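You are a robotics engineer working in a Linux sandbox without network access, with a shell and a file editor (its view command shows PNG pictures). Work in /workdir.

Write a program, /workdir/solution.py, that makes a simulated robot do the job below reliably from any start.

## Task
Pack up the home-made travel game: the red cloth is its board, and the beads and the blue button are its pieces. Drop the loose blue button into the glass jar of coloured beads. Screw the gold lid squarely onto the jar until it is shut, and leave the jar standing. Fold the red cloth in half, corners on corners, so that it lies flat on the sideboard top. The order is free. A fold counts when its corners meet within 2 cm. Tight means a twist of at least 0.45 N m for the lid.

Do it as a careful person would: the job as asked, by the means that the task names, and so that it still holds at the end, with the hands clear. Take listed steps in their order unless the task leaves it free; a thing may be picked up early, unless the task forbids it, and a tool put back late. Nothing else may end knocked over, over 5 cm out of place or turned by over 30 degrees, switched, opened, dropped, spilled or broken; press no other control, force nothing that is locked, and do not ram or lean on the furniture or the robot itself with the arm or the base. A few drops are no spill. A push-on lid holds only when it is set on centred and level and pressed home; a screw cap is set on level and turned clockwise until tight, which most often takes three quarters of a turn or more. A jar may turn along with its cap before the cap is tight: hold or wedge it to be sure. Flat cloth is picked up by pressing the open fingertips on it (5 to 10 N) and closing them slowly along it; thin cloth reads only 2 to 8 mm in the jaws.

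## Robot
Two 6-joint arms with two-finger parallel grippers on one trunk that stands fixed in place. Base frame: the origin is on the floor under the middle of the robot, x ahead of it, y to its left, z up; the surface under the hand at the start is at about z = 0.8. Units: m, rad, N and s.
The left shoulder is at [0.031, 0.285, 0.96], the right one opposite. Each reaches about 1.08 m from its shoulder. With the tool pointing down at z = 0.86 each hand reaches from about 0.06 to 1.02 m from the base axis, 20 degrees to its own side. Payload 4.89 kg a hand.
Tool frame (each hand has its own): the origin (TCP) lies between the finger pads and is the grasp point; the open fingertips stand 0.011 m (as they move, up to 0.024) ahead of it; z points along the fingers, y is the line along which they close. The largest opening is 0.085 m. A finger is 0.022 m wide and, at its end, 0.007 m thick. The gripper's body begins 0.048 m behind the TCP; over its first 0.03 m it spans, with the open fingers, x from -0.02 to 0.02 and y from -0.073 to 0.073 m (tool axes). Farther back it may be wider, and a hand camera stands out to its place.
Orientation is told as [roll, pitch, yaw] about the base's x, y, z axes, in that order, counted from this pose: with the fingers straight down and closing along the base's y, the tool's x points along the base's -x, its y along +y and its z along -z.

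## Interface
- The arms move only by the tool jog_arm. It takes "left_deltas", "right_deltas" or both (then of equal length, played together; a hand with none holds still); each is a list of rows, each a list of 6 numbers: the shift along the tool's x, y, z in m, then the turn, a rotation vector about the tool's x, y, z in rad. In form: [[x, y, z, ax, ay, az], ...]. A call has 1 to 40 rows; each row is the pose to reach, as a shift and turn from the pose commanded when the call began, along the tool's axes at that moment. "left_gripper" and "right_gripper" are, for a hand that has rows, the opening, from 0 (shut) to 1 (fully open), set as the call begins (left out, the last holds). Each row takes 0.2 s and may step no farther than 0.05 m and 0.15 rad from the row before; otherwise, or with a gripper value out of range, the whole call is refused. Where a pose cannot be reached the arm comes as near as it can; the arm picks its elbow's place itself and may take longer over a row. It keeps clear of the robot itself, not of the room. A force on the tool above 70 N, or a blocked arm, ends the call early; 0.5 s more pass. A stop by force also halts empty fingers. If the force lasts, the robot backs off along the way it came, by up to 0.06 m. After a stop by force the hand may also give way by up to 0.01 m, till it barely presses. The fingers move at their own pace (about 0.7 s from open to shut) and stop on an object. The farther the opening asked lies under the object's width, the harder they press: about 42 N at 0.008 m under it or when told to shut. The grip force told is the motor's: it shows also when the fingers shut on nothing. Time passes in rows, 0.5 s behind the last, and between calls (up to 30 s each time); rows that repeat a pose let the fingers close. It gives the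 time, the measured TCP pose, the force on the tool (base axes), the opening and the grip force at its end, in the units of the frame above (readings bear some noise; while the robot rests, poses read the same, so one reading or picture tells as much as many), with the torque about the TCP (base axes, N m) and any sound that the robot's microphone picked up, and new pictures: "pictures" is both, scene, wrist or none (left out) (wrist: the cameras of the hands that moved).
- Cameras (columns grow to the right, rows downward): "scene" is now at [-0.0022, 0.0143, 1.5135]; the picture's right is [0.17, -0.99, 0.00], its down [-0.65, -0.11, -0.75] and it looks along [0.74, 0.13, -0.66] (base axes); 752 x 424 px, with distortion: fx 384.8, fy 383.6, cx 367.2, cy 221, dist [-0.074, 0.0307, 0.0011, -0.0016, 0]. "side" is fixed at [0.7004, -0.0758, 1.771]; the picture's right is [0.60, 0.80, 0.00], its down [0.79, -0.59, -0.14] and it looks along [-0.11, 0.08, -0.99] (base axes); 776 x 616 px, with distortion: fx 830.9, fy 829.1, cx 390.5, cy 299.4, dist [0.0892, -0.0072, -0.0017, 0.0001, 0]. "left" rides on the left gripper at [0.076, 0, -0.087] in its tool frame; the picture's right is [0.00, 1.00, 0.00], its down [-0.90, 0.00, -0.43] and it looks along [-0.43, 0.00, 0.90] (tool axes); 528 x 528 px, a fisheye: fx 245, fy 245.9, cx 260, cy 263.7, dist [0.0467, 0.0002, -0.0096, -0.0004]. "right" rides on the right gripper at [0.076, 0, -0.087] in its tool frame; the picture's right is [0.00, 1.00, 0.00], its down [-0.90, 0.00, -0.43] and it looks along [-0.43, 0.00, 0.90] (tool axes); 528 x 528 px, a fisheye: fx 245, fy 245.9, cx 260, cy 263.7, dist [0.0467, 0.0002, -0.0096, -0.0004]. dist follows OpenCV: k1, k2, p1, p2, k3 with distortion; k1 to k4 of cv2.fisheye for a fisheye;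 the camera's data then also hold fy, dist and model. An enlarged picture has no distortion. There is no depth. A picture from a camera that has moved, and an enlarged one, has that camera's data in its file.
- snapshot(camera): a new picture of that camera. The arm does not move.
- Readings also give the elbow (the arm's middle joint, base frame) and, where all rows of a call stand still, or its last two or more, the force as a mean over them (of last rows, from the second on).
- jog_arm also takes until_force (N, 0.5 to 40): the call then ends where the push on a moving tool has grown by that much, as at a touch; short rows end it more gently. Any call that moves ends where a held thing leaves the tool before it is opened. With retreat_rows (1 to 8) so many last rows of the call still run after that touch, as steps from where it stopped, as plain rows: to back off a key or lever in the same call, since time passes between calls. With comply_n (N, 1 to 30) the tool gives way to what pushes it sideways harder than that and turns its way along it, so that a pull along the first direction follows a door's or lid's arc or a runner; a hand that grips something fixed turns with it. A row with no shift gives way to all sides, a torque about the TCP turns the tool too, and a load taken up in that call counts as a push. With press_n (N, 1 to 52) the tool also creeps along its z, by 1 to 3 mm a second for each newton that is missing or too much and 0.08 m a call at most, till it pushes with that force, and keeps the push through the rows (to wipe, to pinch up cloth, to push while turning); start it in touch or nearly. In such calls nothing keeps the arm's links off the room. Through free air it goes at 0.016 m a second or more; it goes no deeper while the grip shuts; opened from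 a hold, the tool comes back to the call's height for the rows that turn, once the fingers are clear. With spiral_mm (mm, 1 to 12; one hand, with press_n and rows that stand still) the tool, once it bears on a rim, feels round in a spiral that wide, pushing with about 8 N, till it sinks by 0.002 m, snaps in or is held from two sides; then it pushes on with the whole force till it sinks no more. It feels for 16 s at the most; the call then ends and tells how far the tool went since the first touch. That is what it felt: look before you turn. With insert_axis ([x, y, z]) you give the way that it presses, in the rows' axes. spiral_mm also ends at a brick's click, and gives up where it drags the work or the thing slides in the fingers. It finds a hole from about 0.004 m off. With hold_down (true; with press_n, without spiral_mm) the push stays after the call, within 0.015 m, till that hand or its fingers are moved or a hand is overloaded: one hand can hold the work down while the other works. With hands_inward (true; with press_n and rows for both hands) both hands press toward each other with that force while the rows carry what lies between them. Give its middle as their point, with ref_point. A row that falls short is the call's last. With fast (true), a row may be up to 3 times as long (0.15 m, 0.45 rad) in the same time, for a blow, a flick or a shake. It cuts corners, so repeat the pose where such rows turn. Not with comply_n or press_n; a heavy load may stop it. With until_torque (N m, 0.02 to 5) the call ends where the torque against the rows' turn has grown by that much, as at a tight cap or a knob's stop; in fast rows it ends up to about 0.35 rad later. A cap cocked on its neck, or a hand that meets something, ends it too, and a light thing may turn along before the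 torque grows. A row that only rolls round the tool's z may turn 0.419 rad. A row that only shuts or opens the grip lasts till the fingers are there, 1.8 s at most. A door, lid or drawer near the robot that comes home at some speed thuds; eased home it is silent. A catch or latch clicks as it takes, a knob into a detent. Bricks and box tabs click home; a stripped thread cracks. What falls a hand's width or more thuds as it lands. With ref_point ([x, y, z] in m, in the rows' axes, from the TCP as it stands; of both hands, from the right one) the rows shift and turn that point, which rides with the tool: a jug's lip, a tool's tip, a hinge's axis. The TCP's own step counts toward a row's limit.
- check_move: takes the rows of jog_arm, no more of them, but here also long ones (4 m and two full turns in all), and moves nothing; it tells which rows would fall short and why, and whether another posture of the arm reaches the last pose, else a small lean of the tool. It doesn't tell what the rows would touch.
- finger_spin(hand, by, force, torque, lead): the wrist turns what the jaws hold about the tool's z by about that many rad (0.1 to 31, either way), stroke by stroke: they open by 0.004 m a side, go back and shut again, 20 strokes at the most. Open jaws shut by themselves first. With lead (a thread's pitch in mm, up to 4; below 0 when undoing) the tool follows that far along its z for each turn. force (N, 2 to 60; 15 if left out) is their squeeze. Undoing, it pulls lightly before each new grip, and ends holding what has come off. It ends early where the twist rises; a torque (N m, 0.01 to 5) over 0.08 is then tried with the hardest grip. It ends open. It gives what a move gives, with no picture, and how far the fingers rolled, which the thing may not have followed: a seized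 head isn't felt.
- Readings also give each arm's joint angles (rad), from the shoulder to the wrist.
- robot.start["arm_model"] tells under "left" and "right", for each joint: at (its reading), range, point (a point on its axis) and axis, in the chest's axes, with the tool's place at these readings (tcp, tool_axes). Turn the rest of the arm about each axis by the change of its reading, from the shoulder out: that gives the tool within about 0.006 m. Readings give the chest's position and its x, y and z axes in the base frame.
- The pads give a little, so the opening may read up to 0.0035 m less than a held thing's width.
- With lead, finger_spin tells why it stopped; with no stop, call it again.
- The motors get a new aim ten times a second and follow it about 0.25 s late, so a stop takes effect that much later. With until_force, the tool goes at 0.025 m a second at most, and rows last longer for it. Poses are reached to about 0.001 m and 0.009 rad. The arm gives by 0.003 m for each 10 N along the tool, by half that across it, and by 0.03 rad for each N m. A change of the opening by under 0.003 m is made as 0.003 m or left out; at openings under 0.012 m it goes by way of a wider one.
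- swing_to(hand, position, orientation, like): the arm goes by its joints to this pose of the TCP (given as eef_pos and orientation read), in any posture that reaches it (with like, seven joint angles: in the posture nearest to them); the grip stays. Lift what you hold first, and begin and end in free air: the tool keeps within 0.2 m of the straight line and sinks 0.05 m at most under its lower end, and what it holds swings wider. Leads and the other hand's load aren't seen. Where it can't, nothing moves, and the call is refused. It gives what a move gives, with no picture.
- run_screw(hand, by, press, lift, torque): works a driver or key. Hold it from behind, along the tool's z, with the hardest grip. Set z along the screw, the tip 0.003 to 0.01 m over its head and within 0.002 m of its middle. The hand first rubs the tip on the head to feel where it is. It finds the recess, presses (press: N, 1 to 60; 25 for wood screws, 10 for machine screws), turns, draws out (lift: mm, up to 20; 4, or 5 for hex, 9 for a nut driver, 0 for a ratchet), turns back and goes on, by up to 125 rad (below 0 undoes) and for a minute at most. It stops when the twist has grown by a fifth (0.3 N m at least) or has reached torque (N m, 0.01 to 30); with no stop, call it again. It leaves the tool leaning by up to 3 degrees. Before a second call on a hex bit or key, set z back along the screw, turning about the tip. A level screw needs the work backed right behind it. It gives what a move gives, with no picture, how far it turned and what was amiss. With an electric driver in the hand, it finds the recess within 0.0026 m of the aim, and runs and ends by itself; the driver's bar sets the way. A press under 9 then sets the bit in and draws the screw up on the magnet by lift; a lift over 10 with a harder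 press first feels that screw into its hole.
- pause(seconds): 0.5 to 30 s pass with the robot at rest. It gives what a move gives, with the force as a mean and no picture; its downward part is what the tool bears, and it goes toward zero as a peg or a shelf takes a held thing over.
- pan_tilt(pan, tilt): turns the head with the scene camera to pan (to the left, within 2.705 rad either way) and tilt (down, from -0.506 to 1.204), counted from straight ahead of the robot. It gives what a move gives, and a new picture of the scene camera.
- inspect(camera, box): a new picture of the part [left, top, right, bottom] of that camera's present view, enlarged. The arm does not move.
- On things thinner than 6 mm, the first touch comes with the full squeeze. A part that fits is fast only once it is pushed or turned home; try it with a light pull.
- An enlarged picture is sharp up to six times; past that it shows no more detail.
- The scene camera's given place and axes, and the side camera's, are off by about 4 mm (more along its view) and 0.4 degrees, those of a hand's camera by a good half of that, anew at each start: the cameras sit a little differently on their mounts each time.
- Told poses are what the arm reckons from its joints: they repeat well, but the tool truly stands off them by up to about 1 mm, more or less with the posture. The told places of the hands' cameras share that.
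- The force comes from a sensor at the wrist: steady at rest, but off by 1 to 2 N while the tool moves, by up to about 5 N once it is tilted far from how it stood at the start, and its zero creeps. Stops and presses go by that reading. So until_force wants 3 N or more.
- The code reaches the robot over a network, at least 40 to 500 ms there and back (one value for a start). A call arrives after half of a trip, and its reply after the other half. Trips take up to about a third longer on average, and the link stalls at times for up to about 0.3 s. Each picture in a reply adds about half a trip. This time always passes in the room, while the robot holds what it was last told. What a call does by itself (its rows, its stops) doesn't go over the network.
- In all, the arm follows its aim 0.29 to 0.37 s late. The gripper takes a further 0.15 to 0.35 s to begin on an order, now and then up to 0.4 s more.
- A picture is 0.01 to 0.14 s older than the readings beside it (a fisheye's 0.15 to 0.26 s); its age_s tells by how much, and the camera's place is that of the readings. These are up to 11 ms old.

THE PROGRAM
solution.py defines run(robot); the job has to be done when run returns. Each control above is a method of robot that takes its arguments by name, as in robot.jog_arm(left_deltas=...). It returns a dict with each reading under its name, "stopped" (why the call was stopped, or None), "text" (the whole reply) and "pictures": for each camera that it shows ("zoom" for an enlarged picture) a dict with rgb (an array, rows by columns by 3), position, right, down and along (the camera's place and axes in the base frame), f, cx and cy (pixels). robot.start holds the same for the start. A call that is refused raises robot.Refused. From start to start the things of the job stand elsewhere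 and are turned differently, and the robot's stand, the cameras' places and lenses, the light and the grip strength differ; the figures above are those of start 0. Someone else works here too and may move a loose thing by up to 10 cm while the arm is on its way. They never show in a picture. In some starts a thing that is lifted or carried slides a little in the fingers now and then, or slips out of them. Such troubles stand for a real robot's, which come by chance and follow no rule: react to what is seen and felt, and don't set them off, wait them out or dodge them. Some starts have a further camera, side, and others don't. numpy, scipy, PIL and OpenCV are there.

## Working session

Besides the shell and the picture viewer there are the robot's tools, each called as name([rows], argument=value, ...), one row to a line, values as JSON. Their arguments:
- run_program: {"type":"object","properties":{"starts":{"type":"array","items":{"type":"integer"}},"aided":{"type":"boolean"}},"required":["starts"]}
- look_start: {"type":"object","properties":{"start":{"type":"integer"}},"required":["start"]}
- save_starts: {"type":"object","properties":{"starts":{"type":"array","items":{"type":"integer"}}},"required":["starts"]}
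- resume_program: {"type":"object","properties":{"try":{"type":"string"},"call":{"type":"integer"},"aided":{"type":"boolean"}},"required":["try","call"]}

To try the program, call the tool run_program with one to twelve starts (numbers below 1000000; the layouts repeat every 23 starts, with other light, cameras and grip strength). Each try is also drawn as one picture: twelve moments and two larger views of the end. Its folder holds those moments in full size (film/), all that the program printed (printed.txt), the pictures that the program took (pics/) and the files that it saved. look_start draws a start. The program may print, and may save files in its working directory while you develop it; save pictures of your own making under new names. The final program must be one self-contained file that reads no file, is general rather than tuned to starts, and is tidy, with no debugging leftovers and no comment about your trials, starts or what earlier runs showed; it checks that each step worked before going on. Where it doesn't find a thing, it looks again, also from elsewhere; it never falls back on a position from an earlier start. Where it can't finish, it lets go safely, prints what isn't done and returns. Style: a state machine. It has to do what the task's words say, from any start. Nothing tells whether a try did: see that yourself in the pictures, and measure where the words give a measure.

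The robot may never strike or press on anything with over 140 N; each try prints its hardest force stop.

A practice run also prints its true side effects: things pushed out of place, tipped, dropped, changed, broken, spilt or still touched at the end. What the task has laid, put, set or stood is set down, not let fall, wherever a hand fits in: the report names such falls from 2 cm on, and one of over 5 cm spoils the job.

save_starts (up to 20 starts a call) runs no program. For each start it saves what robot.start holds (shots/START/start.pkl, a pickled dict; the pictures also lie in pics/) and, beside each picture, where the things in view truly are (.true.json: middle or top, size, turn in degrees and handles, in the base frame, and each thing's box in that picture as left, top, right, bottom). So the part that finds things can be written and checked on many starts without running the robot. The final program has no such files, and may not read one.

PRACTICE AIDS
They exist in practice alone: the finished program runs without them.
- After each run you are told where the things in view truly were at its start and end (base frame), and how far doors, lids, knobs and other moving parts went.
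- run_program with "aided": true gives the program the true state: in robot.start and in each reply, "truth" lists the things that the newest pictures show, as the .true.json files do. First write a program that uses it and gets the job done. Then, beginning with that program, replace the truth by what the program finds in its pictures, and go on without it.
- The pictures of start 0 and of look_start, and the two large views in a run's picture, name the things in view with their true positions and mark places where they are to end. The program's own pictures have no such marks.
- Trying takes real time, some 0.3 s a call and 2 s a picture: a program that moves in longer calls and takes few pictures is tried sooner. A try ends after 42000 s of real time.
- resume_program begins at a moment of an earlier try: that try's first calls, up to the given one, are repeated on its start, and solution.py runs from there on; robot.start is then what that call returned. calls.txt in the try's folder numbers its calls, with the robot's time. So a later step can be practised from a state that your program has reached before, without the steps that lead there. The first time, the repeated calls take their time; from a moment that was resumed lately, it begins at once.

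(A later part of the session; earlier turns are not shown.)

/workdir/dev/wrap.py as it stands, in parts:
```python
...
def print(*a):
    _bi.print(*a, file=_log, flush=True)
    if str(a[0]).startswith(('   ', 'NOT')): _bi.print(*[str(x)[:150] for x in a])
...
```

run_program(starts=[0,2,4,7,11], aided=true)

```text
start 0: the program ran to its end; ended at 605 s after 275 calls; force stops 0; side effects: none; picture: runs/030_start0/film.png
truly, at the start (base frame, m): button middle [0.713, -0.184, 0.802], turned -161.0 degrees; bead jar middle [0.814, 0.03, 0.854], turned -67.0 degrees; red patch middle [0.62, -0.02, 0.8], its own corners [[0.489, -0.096, 0.8], [0.739, -0.114, 0.8], [0.751, 0.056, 0.8], [0.501, 0.073, 0.8]], 100% lying open; sideboard top top [0.67, 0.15, 0.8], turned -90.0 degrees; press dial middle [0.461, 0.29, 0.85], turned to 0.0 degrees (shut 0.0, open 270.0); press power key middle [0.468, 0.355, 0.832], slid to -0.0 (shut 0.0, open 0.002); press platen middle [0.637, 0.57, 1.048], turned to 55.0 degrees (shut 0.0, open 55.0); heat press middle [0.623, 0.485, 0.867], turned -90.0 degrees; heart pattern middle [0.535, -0.38, 0.8], its own corners [[0.425, -0.235, 0.8], [0.435, -0.532, 0.8], [0.645, -0.525, 0.8], [0.635, -0.228, 0.8]], 100% lying open; lid middle [0.82, 0.13, 0.807], turned -90.0 degrees
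truly, at the end (base frame, m): button middle [0.812, 0.009, 0.832], turned -71.0 degrees; bead jar middle [0.816, 0.029, 0.854], turned -62.0 degrees; red patch middle [0.559, -0.033, 0.803], its own corners [[0.496, -0.109, 0.8], [0.501, -0.104, 0.811], [0.533, 0.054, 0.809], [0.525, 0.059, 0.8]], 46% lying open; sideboard top top [0.67, 0.15, 0.8], turned -90.0 degrees; press dial middle [0.461, 0.29, 0.85], turned to 0.0 degrees (shut 0.0, open 270.0); press power key middle [0.468, 0.355, 0.832], slid to -0.0 (shut 0.0, open 0.002); heart pattern middle [0.535, -0.38, 0.8], its own corners [[0.425, -0.235, 0.8], [0.435, -0.532, 0.8], [0.645, -0.525, 0.8], [0.635, -0.228, 0.8]], 100% lying open; heat press middle [0.623, 0.485, 0.867], turned -90.0 degrees; press platen middle [0.637, 0.57, 1.048], turned to 55.0 degrees (shut 0.0, open 55.0)
truly, parts that move: press dial turns from 0 (shut) to 270 (open) degrees: 0 at the start, 0 to 0 on the way, 0 at the end; press power key slides from 0 (shut) to 2 (open) mm: -0 at the start, -0 to -0 on the way, -0 at the end; press platen turns from 0 (shut) to 55 (open) degrees: 55 at the start, 55 to 55 on the way, 55 at the end; small buttons drawer slides from 0 (shut) to 90 (open) mm: 0 at the start, 0 to 0 on the way, 0 at the end; small stones drawer slides from 0 (shut) to 90 (open) mm: 0 at the start, 0 to 0 on the way, 0 at the end; small thread drawer slides from 0 (shut) to 90 (open) mm: 0 at the start, 0 to 0 on the way, 0 at the end; small spares drawer slides from 0 (shut) to 90 (open) mm: 0 at the start, 0 to 0 on the way, 0 at the end; top sideboard drawer slides from 0 (shut) to 408 (open) mm: 0 at the start, 0 to 0 on the way, 0 at the end
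    FAULT ('bring_jar', 0.5) [0.7076 0.0869 0.9386]
    a move was stopped: injected
    FAULT ('drop_button', 0.85) [0.6642 0.1607 0.9465]
    a move was stopped: injected
    FAULT ('seat_lid', 0.3) [0.7563 0.1532 0.8469]
    a move was stopped: injected
    0.67 N m after 0.69 turns
    FAULT ('fold_cloth', 0.3) [ 0.579  -0.1078  0.9153]
    a corner of the cloth has left the fingers
    FAULT ('return_jar', 0.5) [0.6903 0.0951 0.9388]
    a move was stopped: injected

start 2: the program ran to its end; ended at 942 s after 480 calls; force stops 0; side effects: none; picture: runs/030_start2/film.png
truly, at the start (base frame, m): button middle [0.667, -0.219, 0.802], turned 22.0 degrees; bead jar middle [0.841, -0.058, 0.854], turned 164.0 degrees; red patch middle [0.62, -0.07, 0.8], its own corners [[0.489, -0.146, 0.8], [0.739, -0.164, 0.8], [0.751, 0.006, 0.8], [0.501, 0.023, 0.8]], 100% lying open; sideboard top top [0.67, 0.1, 0.8], turned -90.0 degrees; press dial middle [0.461, 0.24, 0.85], turned to 0.0 degrees (shut 0.0, open 270.0); press power key middle [0.468, 0.305, 0.832], slid to -0.0 (shut 0.0, open 0.002); press platen middle [0.637, 0.52, 1.048], turned to 55.0 degrees (shut 0.0, open 55.0); heart pattern middle [0.535, -0.43, 0.8], its own corners [[0.425, -0.285, 0.8], [0.435, -0.582, 0.8], [0.645, -0.575, 0.8], [0.635, -0.278, 0.8]], 100% lying open; heat press middle [0.623, 0.435, 0.867], turned -90.0 degrees
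truly, at the end (base frame, m): button middle [0.844, -0.062, 0.833], turned 61.0 degrees; bead jar middle [0.841, -0.057, 0.854], turned 166.0 degrees; red patch middle [0.639, -0.04, 0.804], its own corners [[0.548, -0.156, 0.8], [0.749, -0.079, 0.808], [0.74, 0.053, 0.803], [0.5, 0.008, 0.8]], 87% lying open; sideboard top top [0.67, 0.1, 0.8], turned -90.0 degrees; press dial middle [0.461, 0.24, 0.85], turned to 0.0 degrees (shut 0.0, open 270.0); press power key middle [0.468, 0.305, 0.832], slid to -0.0 (shut 0.0, open 0.002); press platen middle [0.637, 0.52, 1.048], turned to 55.0 degrees (shut 0.0, open 55.0); heat press middle [0.623, 0.435, 0.867], turned -90.0 degrees; heart pattern middle [0.535, -0.43, 0.8], its own corners [[0.425, -0.285, 0.8], [0.435, -0.582, 0.8], [0.645, -0.575, 0.8], [0.635, -0.278, 0.8]], 100% lying open
truly, parts that move: press dial turns from 0 (shut) to 270 (open) degrees: 0 at the start, 0 to 0 on the way, 0 at the end; press power key slides from 0 (shut) to 2 (open) mm: -0 at the start, -0 to -0 on the way, -0 at the end; press platen turns from 0 (shut) to 55 (open) degrees: 55 at the start, 55 to 55 on the way, 55 at the end; small buttons drawer slides from 0 (shut) to 90 (open) mm: 0 at the start, 0 to 0 on the way, 0 at the end; small stones drawer slides from 0 (shut) to 90 (open) mm: 0 at the start, 0 to 0 on the way, 0 at the end; small thread drawer slides from 0 (shut) to 90 (open) mm: 0 at the start, 0 to 0 on the way, 0 at the end; small spares drawer slides from 0 (shut) to 90 (open) mm: 0 at the start, 0 to 0 on the way, 0 at the end; top sideboard drawer slides from 0 (shut) to 408 (open) mm: 0 at the start, 0 to 0 on the way, 0 at the end
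    a move was stopped: stopped in row 7 (right hand): the held thing left the tool; the commanded pose is now the measured one
    FAULT ('seat_lid', 0.85) [0.616  0.1003 0.9458]
    a move was stopped: injected
    the lid rests on the rim as if it were upside down
    the fingers have missed the lid
    there is no room to turn the lid over
    a move was stopped: stopped in row 3 (right hand): the force on the tool changed by as much as was asked; the commanded pose now lies on the row's lin
    the fingers have missed the lid
    there is no room for the fold
    there is no room for the fold
    there is no room for the fold
    there is no room for the fold
    a move was stopped: stopped in row 5 (left hand): the held thing left the tool; the commanded pose is now the measured one
    there is no room for the fold
    there is no room for the fold
    a move was stopped: stopped in row 8 (right hand): the held thing left the tool; the commanded pose is now the measured one
NOT done: the lid is screwed shut
NOT done: the cloth is folded

start 4: the program ran to its end; ended at 620 s after 313 calls; force stops 0; side effects: none; picture: runs/030_start4/film.png
truly, at the start (base frame, m): button middle [0.78, -0.158, 0.802], turned 133.0 degrees; bead jar middle [0.837, 0.034, 0.854], turned 29.0 degrees; red patch middle [0.62, -0.02, 0.8], its own corners [[0.489, -0.096, 0.8], [0.739, -0.114, 0.8], [0.751, 0.056, 0.8], [0.501, 0.074, 0.8]], 100% lying open; sideboard top top [0.67, 0.15, 0.8], turned -90.0 degrees; press dial middle [0.461, 0.29, 0.85], turned to 0.0 degrees (shut 0.0, open 270.0); press power key middle [0.468, 0.355, 0.832], slid to -0.0 (shut 0.0, open 0.002); press platen middle [0.637, 0.57, 1.048], turned to 55.0 degrees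 (shut 0.0, open 55.0)
truly, at the end (base frame, m): button middle [0.856, 0.04, 0.832], turned 153.0 degrees; bead jar middle [0.838, 0.035, 0.854], turned 31.0 degrees; red patch middle [0.674, -0.081, 0.812], its own corners [[0.548, -0.136, 0.801], [0.746, -0.071, 0.837], [0.786, -0.066, 0.828], [0.618, 0.017, 0.8]], 53% lying open; sideboard top top [0.67, 0.15, 0.8], turned -90.0 degrees; press dial middle [0.461, 0.29, 0.85], turned to 0.0 degrees (shut 0.0, open 270.0); press power key middle [0.468, 0.355, 0.832], slid to -0.0 (shut 0.0, open 0.002); heart pattern middle [0.535, -0.38, 0.8], its own corners [[0.425, -0.235, 0.8], [0.435, -0.532, 0.8], [0.645, -0.525, 0.8], [0.635, -0.228, 0.8]], 100% lying open; heat press middle [0.622, 0.485, 0.867], turned -90.0 degrees; press platen middle [0.637, 0.57, 1.048], turned to 55.0 degrees (shut 0.0, open 55.0)
truly, parts that move: press dial turns from 0 (shut) to 270 (open) degrees: 0 at the start, 0 to 0 on the way, 0 at the end; press power key slides from 0 (shut) to 2 (open) mm: -0 at the start, -0 to -0 on the way, -0 at the end; press platen turns from 0 (shut) to 55 (open) degrees: 55 at the start, 55 to 55 on the way, 55 at the end; small buttons drawer slides from 0 (shut) to 90 (open) mm: 0 at the start, 0 to 0 on the way, 0 at the end; small stones drawer slides from 0 (shut) to 90 (open) mm: 0 at the start, 0 to 0 on the way, 0 at the end; small thread drawer slides from 0 (shut) to 90 (open) mm: 0 at the start, 0 to 0 on the way, 0 at the end; small spares drawer slides from 0 (shut) to 90 (open) mm: 0 at the start, 0 to 0 on the way, 0 at the end; top sideboard drawer slides from 0 (shut) to 408 (open) mm: 0 at the start, 0 to 0 on the way, 0 at the end
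    FAULT ('seat_lid', 0.9) [0.6077 0.1558 0.9473]
    a move was stopped: injected
    the lid rests on the rim as if it were upside down
    the fingers have missed the lid
    the lid has not been found
    the lid has not been found
    the lid has not been found
    the cloth does not lie open
    the cloth does not lie open
    the cloth does not lie open
    the cloth does not lie open
    the cloth does not lie open
    the cloth does not lie open
NOT done: the lid is screwed shut
NOT done: the cloth is folded

start 7: the program ran to its end; ended at 899 s after 426 calls; force stops 0; side effects: none; picture: runs/030_start7/film.png
truly, at the start (base frame, m): button middle [0.498, -0.149, 0.802], turned -51.0 degrees; bead jar middle [0.813, 0.068, 0.854], turned -14.0 degrees; red patch middle [0.62, 0.03, 0.8], its own corners [[0.489, -0.046, 0.8], [0.739, -0.064, 0.8], [0.751, 0.106, 0.8], [0.501, 0.123, 0.8]], 100% lying open; sideboard top top [0.67, 0.2, 0.8], turned -90.0 degrees; press platen middle [0.637, 0.62, 1.048], turned to 55.0 degrees (shut 0.0, open 55.0); heart pattern middle [0.535, -0.33, 0.8], its own corners [[0.425, -0.185, 0.8], [0.435, -0.482, 0.8], [0.645, -0.475, 0.8], [0.635, -0.178, 0.8]], 100% lying open; press dial middle [0.461, 0.34, 0.85], turned to 0.0 degrees (shut 0.0, open 270.0); press power key middle [0.468, 0.405, 0.832], slid to -0.0 (shut 0.0, open 0.002); heat press middle [0.623, 0.535, 0.867], turned -90.0 degrees; thread spool middle [0.82, -0.391, 0.892], turned -90.0 degrees; small buttons drawer middle [0.851, -0.309, 0.885], slid to 0.0 (shut 0.0, open 0.09)
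truly, at the end (base frame, m): button middle [0.834, 0.039, 0.831], turned -64.0 degrees; bead jar middle [0.828, 0.055, 0.854], turned -14.0 degrees; red patch middle [0.706, 0.114, 0.806], its own corners [[0.569, 0.086, 0.817], [0.793, 0.043, 0.804], [0.799, 0.084, 0.804], [0.646, 0.227, 0.8]], 55% lying open; sideboard top top [0.67, 0.2, 0.8], turned -90.0 degrees; press dial middle [0.461, 0.34, 0.85], turned to 0.0 degrees (shut 0.0, open 270.0); press power key middle [0.468, 0.405, 0.832], slid to -0.0 (shut 0.0, open 0.002); heart pattern middle [0.535, -0.33, 0.8], its own corners [[0.425, -0.185, 0.8], [0.435, -0.482, 0.8], [0.645, -0.475, 0.8], [0.635, -0.178, 0.8]], 100% lying open; heat press middle [0.623, 0.535, 0.867], turned -90.0 degrees
truly, parts that move: press platen turns from 0 (shut) to 55 (open) degrees: 55 at the start, 55 to 55 on the way, 55 at the end; press dial turns from 0 (shut) to 270 (open) degrees: 0 at the start, 0 to 0 on the way, 0 at the end; press power key slides from 0 (shut) to 2 (open) mm: -0 at the start, -0 to -0 on the way, -0 at the end; small buttons drawer slides from 0 (shut) to 90 (open) mm: 0 at the start, 0 to 0 on the way, 0 at the end; small stones drawer slides from 0 (shut) to 90 (open) mm: 0 at the start, 0 to 0 on the way, 0 at the end; small thread drawer slides from 0 (shut) to 90 (open) mm: 0 at the start, 0 to 0 on the way, 0 at the end; small spares drawer slides from 0 (shut) to 90 (open) mm: 0 at the start, 0 to 0 on the way, 0 at the end; top sideboard drawer slides from 0 (shut) to 408 (open) mm: 0 at the start, 0 to 0 on the way, 0 at the end
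    a move was stopped: stopped in row 11 (left hand): the held thing left the tool; the commanded pose is now the measured one
    FAULT ('drop_button', 0.8) [ 0.5097 -0.0673  0.8488]
    a move was stopped: injected
    FAULT ('seat_lid', 0.65) [0.6841 0.2171 0.9466]
    a move was stopped: injected
    the lid rests on the rim as if it were upside down
    the lid is not to be seen where it was
    the lid is not to be seen where it was
    the lid is not to be seen where it was
    the lid is not to be seen where it was
    the cloth does not lie open
    the cloth does not lie open
    the cloth does not lie open
    the cloth does not lie open
    the cloth does not lie open
    the cloth does not lie open
NOT done: the lid is screwed shut
NOT done: the cloth is folded

start 11: the program ran to its end; ended at 951 s after 428 calls; force stops 0; side effects: none; picture: runs/030_start11/film.png
truly, at the start (base frame, m): button middle [0.525, -0.204, 0.802], turned -48.0 degrees; bead jar middle [0.781, -0.219, 0.854], turned 68.0 degrees; red patch middle [0.67, -0.02, 0.8], its own corners [[0.539, -0.096, 0.8], [0.789, -0.114, 0.8], [0.801, 0.056, 0.8], [0.551, 0.073, 0.8]], 100% lying open; sideboard top top [0.72, 0.15, 0.8], turned -90.0 degrees; press dial middle [0.511, 0.29, 0.85], turned to 0.0 degrees (shut 0.0, open 270.0); press power key middle [0.518, 0.355, 0.832], slid to -0.0 (shut 0.0, open 0.002); heart pattern middle [0.585, -0.38, 0.8], its own corners [[0.475, -0.235, 0.8], [0.485, -0.532, 0.8], [0.695, -0.525, 0.8], [0.685, -0.228, 0.8]], 100% lying open
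truly, at the end (base frame, m): button middle [0.786, -0.214, 0.833], turned 69.0 degrees; bead jar middle [0.783, -0.219, 0.854], turned 69.0 degrees; red patch middle [0.712, 0.174, 0.827], its own corners [[0.714, 0.267, 0.804], [0.695, 0.171, 0.828], [0.722, 0.227, 0.826], [0.817, 0.178, 0.803]], 29% lying open; sideboard top top [0.72, 0.15, 0.8], turned -90.0 degrees; press dial middle [0.511, 0.29, 0.85], turned to 0.0 degrees (shut 0.0, open 270.0); press power key middle [0.518, 0.355, 0.832], slid to -0.0 (shut 0.0, open 0.002); heart pattern middle [0.585, -0.38, 0.8], its own corners [[0.475, -0.235, 0.8], [0.485, -0.532, 0.8], [0.695, -0.525, 0.8], [0.685, -0.228, 0.8]], 100% lying open; heat press middle [0.673, 0.485, 0.867], turned -90.0 degrees
truly, parts that move: press dial turns from 0 (shut) to 270 (open) degrees: 0 at the start, 0 to 0 on the way, 0 at the end; press power key slides from 0 (shut) to 2 (open) mm: -0 at the start, -0 to -0 on the way, -0 at the end; small buttons drawer slides from 0 (shut) to 90 (open) mm: 0 at the start, 0 to 0 on the way, 0 at the end; small stones drawer slides from 0 (shut) to 90 (open) mm: 0 at the start, 0 to 0 on the way, 0 at the end; small thread drawer slides from 0 (shut) to 90 (open) mm: 0 at the start, 0 to 0 on the way, 0 at the end; small spares drawer slides from 0 (shut) to 90 (open) mm: 0 at the start, 0 to 0 on the way, 0 at the end; press platen turns from 0 (shut) to 55 (open) degrees: 55 at the start, 54.6 to 55 on the way, 54.6 at the end; top sideboard drawer slides from 0 (shut) to 408 (open) mm: 0 at the start, 0 to 0 on the way, 0 at the end
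    a move was stopped: stopped in row 8 (right hand): the held thing left the tool; the commanded pose is now the measured one
    FAULT ('drop_button', 0.95) [0.5668 0.0049 0.849 ]
    a move was stopped: injected
    FAULT ('seat_lid', 0.97) [0.6348 0.1548 0.9462]
    a move was stopped: injected
    the lid rests on the rim as if it were upside down
    a move was stopped: stopped in row 40 (left hand): the held thing left the tool; the commanded pose is now the measured one
    the fingers have missed the lid
    a move was stopped: stopped in row 7 (right hand): the held thing left the tool; the commanded pose is now the measured one
    the fingers have missed the lid
    0.66 N m after 0.70 turns
    the cloth does not lie open
    the cloth does not lie open
    the cloth does not lie open
    the cloth does not lie open
    the cloth does not lie open
    the cloth does not lie open
NOT done: the cloth is folded
```

```bash
cd /workdir; cat > dev/st.sh <<'E'
# st.sh run state [n-th] : the log of a state
awk -v s="$2" -v k="${3:-1}" '/^[0-9]+ s: /{on=0; if($3==s && ++c==k) on=1} on' /workdir/runs/$1/log.txt | grep -v "^DBG\|snapshot" | sed -e "s/('red patch[^)]*)//" -e "s/('button[^)]*)//" -e "s/, /,/g" -e "s/left_gripper\|right_gripper/g/g" -e "s/[{}']//g" -e 's/stopped in\|the force on the tool changed.*//g' | cut -c1-170
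E
for s in 2 4 7 11; do sh dev/st.sh 030_start$s turn_lid_over; awk '/turn_lid_over/{f=1} f&&/survey/{g=1} g&&/TRUE/' runs/030_start$s/log.txt | grep -o "('lid[^)]*)" | head -1; done
```

```text
376 s: turn_lid_over
#166 382.8 r n27 g: 1.0 p[0.7601,-0.0684,0.8795] o[-0.004,-0.785,2.013] F[-1.7,1.4,-0.3] T-0.07 w0.0853 g0.1 
  TRUE  (bead jar,[0.59,0.102,0.854],0)  (lid,[0.733,-0.013,0.808],180)
#168 387.0 r n8 until_force: 8 p[0.7349,-0.0189,0.8236] o[-0.004,-0.785,2.013] F[-1.4,0.7,0.5] T-0.07 w0.0853 g0.1 
#169 389.1 r n1 g: 0.0 p[0.7326,-0.0185,0.824] o[0.011,-0.789,2.005] F[-10.3,0.2,2.7] T-0.07 w0.0612 g23.3 
#170 393.2 r n17  p[0.7251,-0.0001,0.8397] o[0.0,0.787,2.01] F[-9.7,-2.3,-0.5] T0.07 w0.0612 g24.1 
#171 394.6 r n5 until_force: 3 p[0.724,0.0002,0.8372] o[0.003,0.789,2.012] F[-4.5,-1.1,1.0] T0.06 w0.0612 g24.1 STOP  row 3 (right hand): 
#172 396.3 r n1 g: 0.847 p[0.7243,-0.0,0.837] o[0.007,0.79,2.016] F[-1.2,-0.7,-1.4] T0.14 w0.0725 g0.0 
#173 399.4 r n12 until_force: 8 p[0.7405,-0.0275,0.8366] o[-0.007,-0.786,2.016] F[-1.4,1.3,0.5] T-0.02 w0.0725 g0.1 
#174 401.4 r n1 g: 0.0 p[0.7405,-0.028,0.836] o[-0.005,-0.787,2.014] F[-1.9,1.3,0.5] T-0.08 w0.0 g13.5 
    the fingers have missed the lid
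('lid', [0.751, -0.051, 0.808], 179)
329 s: turn_lid_over
#142 333.5 l n18  p[0.3297,0.28,1.099] o[-0.002,0.0,0.0] F[0.1,-0.4,-0.7] T0.01 w0.0848 g0.1 
#143 339.6 r n27 g: 1.0 p[0.7315,-0.0829,0.8792] o[0.003,-0.787,2.01] F[1.0,0.7,0.3] T0.15 w0.0853 g0.0 
  TRUE  (bead jar,[0.59,0.152,0.854],0)  (lid,[0.704,-0.027,0.808],180)
#145 343.7 r n9 until_force: 8 p[0.7062,-0.0312,0.8239] o[0.001,-0.787,2.01] F[1.6,1.5,1.1] T0.22 w0.0853 g0.1 
#146 345.5 r n1 g: 0.0 p[0.7062,-0.0311,0.8235] o[0.001,-0.787,2.01] F[1.5,1.7,1.0] T0.23 w0.0601 g30.3 
#147 349.6 r n17  p[0.6968,-0.0132,0.842] o[-0.009,0.787,2.011] F[-1.1,0.1,1.3] T0.1 w0.0601 g30.2 
#148 351.2 r n5 until_force: 3 p[0.6964,-0.0135,0.835] o[-0.01,0.787,2.011] F[-0.8,0.8,1.6] T0.05 w0.0601 g30.3 STOP  row 5 (right hand): 
#149 352.5 r n1 g: 0.847 p[0.6964,-0.0135,0.835] o[-0.009,0.787,2.011] F[-1.0,0.4,0.5] T0.05 w0.072 g0.1 
#150 355.6 r n12 until_force: 8 p[0.7099,-0.0393,0.8374] o[0.005,-0.78,2.012] F[1.3,1.0,0.0] T0.17 w0.072 g0.0 
#151 358.2 r n1 g: 0.0 p[0.71,-0.0395,0.8371] o[0.005,-0.782,2.011] F[0.9,1.8,0.5] T0.16 w0.0 g23.1 
    the fingers have missed the lid
('lid', [0.714, -0.064, 0.808], 180)
424 s: turn_lid_over
#192 430.9 l n27 g: 1.0 p[0.6718,-0.0292,0.8786] o[0.002,-0.784,0.988] F[0.3,0.4,1.2] T0.02 w0.0851 g0.1 
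  TRUE  (bead jar,[0.6,0.198,0.854],0)  (lid,[0.704,0.022,0.808],180)
#194 435.1 l n9 until_force: 8 p[0.7027,0.0204,0.8241] o[0.002,-0.784,0.979] F[-0.2,0.7,0.9] T-0.03 w0.0851 g0.0 
#195 437.2 l n1 g: 0.0 p[0.7027,0.0203,0.8244] o[0.0,-0.784,0.979] F[0.0,0.6,1.5] T-0.01 w0.0602 g37.4 
#196 441.3 l n17  p[0.7147,0.0372,0.8415] o[-0.005,0.78,0.976] F[1.2,1.2,-0.3] T-0.03 w0.0602 g37.5 
#197 443.1 l n5 until_force: 3 p[0.7146,0.0372,0.8342] o[-0.004,0.78,0.976] F[1.2,1.4,1.1] T-0.06 w0.0602 g37.4 STOP  row 5 (left hand): 
#198 444.4 l n1 g: 0.847 p[0.7146,0.0372,0.8342] o[-0.004,0.78,0.976] F[1.3,1.0,-0.3] T-0.07 w0.072 g0.2 
#199 447.5 l n12 until_force: 8 p[0.6977,0.0121,0.8369] o[-0.001,-0.779,0.99] F[0.5,0.5,0.6] T0.05 w0.072 g0.0 
#200 449.4 l n1 g: 0.0 p[0.6979,0.012,0.8365] o[0.0,-0.785,0.986] F[0.6,0.6,1.6] T0.04 w0.0605 g37.9 
#201 453.6 l n17  p[0.7083,0.0294,0.8288] o[-0.003,0.784,0.978] F[1.0,1.8,-0.3] T0.01 w0.0605 g37.1 
#202 455.1 l n5 until_force: 3 p[0.7083,0.0293,0.8237] o[-0.002,0.784,0.978] F[1.2,1.3,0.6] T0.01 w0.0605 g38.0 STOP  row 4 (left hand): 
#203 456.4 l n1 g: 0.847 p[0.7082,0.0294,0.8238] o[-0.002,0.784,0.978] F[1.2,1.5,0.3] T-0.01 w0.0723 g0.0 
('lid', [0.705, 0.025, 0.808], 1)
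443 s: turn_lid_over
#186 448.1 l n19  p[0.3284,0.2787,1.0986] o[-0.004,-0.002,0.001] F[-0.1,-1.1,0.9] T-0.02 w0.0851 g0.1 
#187 453.0 r n20 g: 1.0 p[0.7222,-0.0137,0.8795] o[-0.004,-0.785,-1.059] F[-0.6,-1.3,0.3] T0.11 w0.0851 g0.0 
  TRUE  (bead jar,[0.634,0.152,0.854],0)  (lid,[0.752,-0.069,0.808],180)
#189 457.5 r n9 until_force: 8 p[0.7515,-0.0661,0.8238] o[0.005,-0.787,-1.068] F[-0.9,-1.0,0.4] T0.13 w0.0851 g0.0 
#190 459.8 r n1 g: 0.0 p[0.7516,-0.0661,0.8241] o[0.005,-0.789,-1.068] F[-1.0,-1.0,0.6] T0.14 w0.0605 g23.5 
#191 464.1 r n17  p[0.7607,-0.0825,0.8416] o[0.0,0.789,-1.064] F[0.9,-0.6,1.5] T0.07 w0.0605 g22.9 
#192 465.6 r n5 until_force: 3 p[0.7605,-0.0825,0.8382] o[-0.002,0.787,-1.063] F[0.8,-0.7,1.8] T0.08 w0.0605 g22.9 STOP  row 4 (right hand): 
#193 467.0 r n1 g: 0.847 p[0.7605,-0.0825,0.8382] o[-0.002,0.787,-1.063] F[0.9,-0.8,1.6] T0.06 w0.0723 g0.0 
#194 470.3 r n12 until_force: 8 p[0.7469,-0.0572,0.8372] o[0.002,-0.78,-1.07] F[-0.6,-1.3,-0.4] T0.12 w0.0723 g0.0 
#195 472.5 r n1 g: 0.0 p[0.7468,-0.0572,0.8371] o[0.002,-0.78,-1.068] F[-0.7,-1.3,-0.3] T0.12 w0.0 g12.7 
    the fingers have missed the lid
('lid', [0.736, -0.034, 0.809], 179)
```

```bash
cd /workdir; cat > dev/tr.py <<'E'
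import sys,re,numpy as np
last={};st=''
for l in open(f'/workdir/runs/{sys.argv[1]}/log.txt'):
    if re.match(r'\d+ s: ',l): st=l.split()[2]
    if l.startswith('#'): n=l.split()[0]
    if l.startswith('    ') : print(n,st,l.strip()[:60])
    if l.startswith('  TRUE') and len(l)>9:
        for t in eval('['+l[7:].replace(') (','),(')+']'):
            p=np.array(t[1]); k=t[0]
            if k in sys.argv[2:] and (k not in last or abs(p-last[k]).max()>0.005): print(n,st,k,np.round(p.mean(0),3).tolist() if p.ndim>1 else t[1],t[2]); last[k]=p
E
for s in 7 4; do python3 dev/tr.py 030_start$s lid "red patch" | uniq -f1 | head -24; echo; done
```

```text
#2 survey red patch [0.62, 0.03, 0.8] 0.801
#2 survey lid [0.82, 0.18, 0.807] 0
#20 bring_jar a move was stopped: stopped in row 11 (left hand): the held 
#56 drop_button FAULT ('drop_button', 0.8) [ 0.5097 -0.0673  0.8488]
#58 drop_button a move was stopped: injected
#104 seat_lid FAULT ('seat_lid', 0.65) [0.6841 0.2171 0.9466]
#106 seat_lid a move was stopped: injected
#113 survey lid [0.737, 0.318, 0.807] 180
#135 bring_lid lid [0.743, 0.179, 0.807] 180
#153 seat_lid lid [0.599, 0.198, 0.935] 179
#156 seat_lid the lid rests on the rim as if it were upside down
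#191 bring_lid red patch [0.624, 0.019, 0.802] 0.81
#191 bring_lid lid [0.704, 0.022, 0.808] 180
#205 survey red patch [0.631, -0.019, 0.804] 0.84
#227 bring_lid red patch [0.706, 0.103, 0.805] 0.833
#227 bring_lid lid [0.78, 0.123, 0.809] 2
#236 hold_jar red patch [0.701, 0.111, 0.809] 0.823
#238 pick_lid the lid is not to be seen where it was
#245 survey red patch [0.702, 0.108, 0.808] 0.823
#264 hold_jar red patch [0.702, 0.111, 0.809] 0.823
#266 pick_lid the lid is not to be seen where it was
#273 survey red patch [0.702, 0.109, 0.808] 0.823
#292 hold_jar red patch [0.701, 0.112, 0.809] 0.823
#294 pick_lid the lid is not to be seen where it was

#2 survey red patch [0.62, -0.02, 0.8] 0.801
#2 survey lid [0.82, 0.13, 0.807] 0
#56 seat_lid FAULT ('seat_lid', 0.9) [0.6077 0.1558 0.9473]
#58 seat_lid a move was stopped: injected
#65 survey lid [0.659, -0.095, 0.808] 180
#87 bring_lid lid [0.782, 0.052, 0.807] 180
#104 seat_lid lid [0.589, 0.151, 0.934] 180
#107 seat_lid the lid rests on the rim as if it were upside down
#141 bring_lid red patch [0.619, -0.032, 0.8] 0.817
#141 bring_lid lid [0.704, -0.027, 0.808] 180
#151 turn_lid_over the fingers have missed the lid
#155 survey red patch [0.636, -0.063, 0.803] 0.829
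#155 survey lid [0.714, -0.064, 0.808] 180
#180 survey red patch [0.674, -0.064, 0.816] 0.855
#190 bring_lid the lid has not been found
#226 pinch_cloth the cloth does not lie open
```

```bash
cd /workdir; for r in runs/02[27]_* runs/030_start{0,2,11} runs/024_start{0,1}; do o=$(python3 dev/tr.py $(basename $r) button lid "red patch" | awk '/_cloth/{exit} 1' | grep -v "0\.[89][1-9][0-9]*\] \|0.9[0-9]*\]\|stopped\|FAULT\|N m\| the " | cut -d' ' -f3- | sed -e 's/red patch/C/' -e 's/button/B/' -e 's/lid/L/' -e 's/, /,/g' -e 's/ \[/[/' -e 's/,0.80[27]\] 0/]/' | tr '\n' ' '); echo $(basename $r) $o; done | cut -c1-330
```

```text
022_start10 B[0.878,-0.215] C[0.72,-0.07,0.8] 0.801 L[0.92,0.08] L[0.845,0.081]
022_start14 B[0.723,-0.279] C[0.67,0.03,0.8] 0.801 L[0.87,0.18] B[0.762,-0.323] B[0.772,-0.101]
022_start22 B[0.706,-0.321] C[0.62,0.03,0.8] 0.801 L[0.82,0.18]
022_start3 B[0.875,-0.053] C[0.62,0.03,0.8] 0.801 L[0.82,0.18] B[0.825,-0.054] B[0.809,-0.022] B[0.884,-0.032] B[0.807,0.011]
022_start6 B[0.6,-0.244] C[0.62,-0.07,0.8] 0.801 L[0.82,0.08] L[0.821,0.079]
022_start8 B[0.909,-0.126] C[0.62,-0.07,0.8] 0.801 L[0.82,0.08] B[0.9,-0.069] B[0.83,-0.068]
027_start100 B[0.909,-0.126] C[0.62,-0.07,0.8] 0.801 L[0.82,0.08] B[0.838,-0.059]
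027_start101 B[0.771,-0.371] C[0.671,-0.02,0.8] 0.801 L[0.87,0.13] B[0.74,-0.371]
027_start102 B[0.878,-0.215] C[0.72,-0.07,0.8] 0.801 L[0.92,0.08] L[0.842,0.059] L[0.843,0.058]
027_start103 B[0.525,-0.204] C[0.67,-0.02,0.8] 0.801 L[0.87,0.13]
027_start104 B[0.772,-0.323] C[0.62,-0.07,0.8] 0.801 L[0.82,0.08] B[0.844,-0.308] B[0.799,-0.284]
027_start105 B[0.747,-0.391] C[0.67,-0.02,0.8] 0.801 L[0.87,0.13] B[0.764,-0.263]
027_start106 B[0.723,-0.279] C[0.67,0.03,0.8] 0.801 L[0.87,0.18]
027_start107 B[0.796,-0.355] C[0.67,-0.02,0.8] 0.801 L[0.87,0.13] B[0.818,-0.428]
027_start108 B[0.747,-0.439] C[0.67,-0.02,0.8] 0.801 L[0.87,0.13]
027_start109 B[0.868,-0.268] C[0.62,-0.02,0.8] 0.801 L[0.82,0.13] B[0.788,-0.225] L[0.821,0.13] L[0.82,0.129]
027_start110 B[0.74,-0.27] C[0.62,-0.02,0.8] 0.801 L[0.82,0.13]
027_start111 B[0.511,-0.188] C[0.62,-0.02,0.8] 0.801 L[0.82,0.13]
030_start0 B[0.713,-0.184] C[0.62,-0.02,0.8] 0.801 L[0.82,0.13] B[0.648,0.162,0.802] 180 B[0.641,0.051,0.802] 180 C[0.616,-0.042,0.8] 0.801 L[0.755,0.152]
030_start2 B[0.667,-0.219] C[0.62,-0.07,0.8] 0.801 L[0.82,0.08] B[0.678,-0.167,0.802] 1 L[0.675,-0.025,0.808] 180 C[0.615,-0.056,0.806] 0.826 L[0.743,-0.002,0.808] 180 C[0.616,-0.057,0.804] 0.818 C[0.613,-0.06,0.8] 0.813 L[0.743,-0.002,0.808] 179 C[0.605,-0.043,0.8] 0.82 L[0.733,-0.013,0.808] 180 C[0.62,-0.057,0.801] 0.819 L[0.7
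030_start11 B[0.525,-0.204] C[0.67,-0.02,0.8] 0.801 L[0.87,0.13] B[0.56,-0.034,0.802] 1 L[0.667,0.055,0.808] 180 C[0.671,-0.032,0.8] 0.81 L[0.752,-0.069,0.808] 180 C[0.667,-0.009,0.808] 0.824 L[0.736,-0.034,0.809] 179 C[0.681,-0.015,0.804] 0.826 L[0.748,-0.067,0.808] 179 C[0.721,-0.075,0.808] 0.844 C[0.798,-0.022,0.806] 0.844 L[
024_start0 B[0.713,-0.184] C[0.62,-0.02,0.8] 0.801 L[0.82,0.13] B[0.668,0.166,0.802] 180 B[0.662,0.077,0.802] 180 L[0.755,0.153]
024_start1 B[0.847,-0.107] C[0.67,-0.02,0.8] 0.801 L[0.87,0.13] B[0.724,0.168] B[0.719,0.097] L[0.831,0.127]
```

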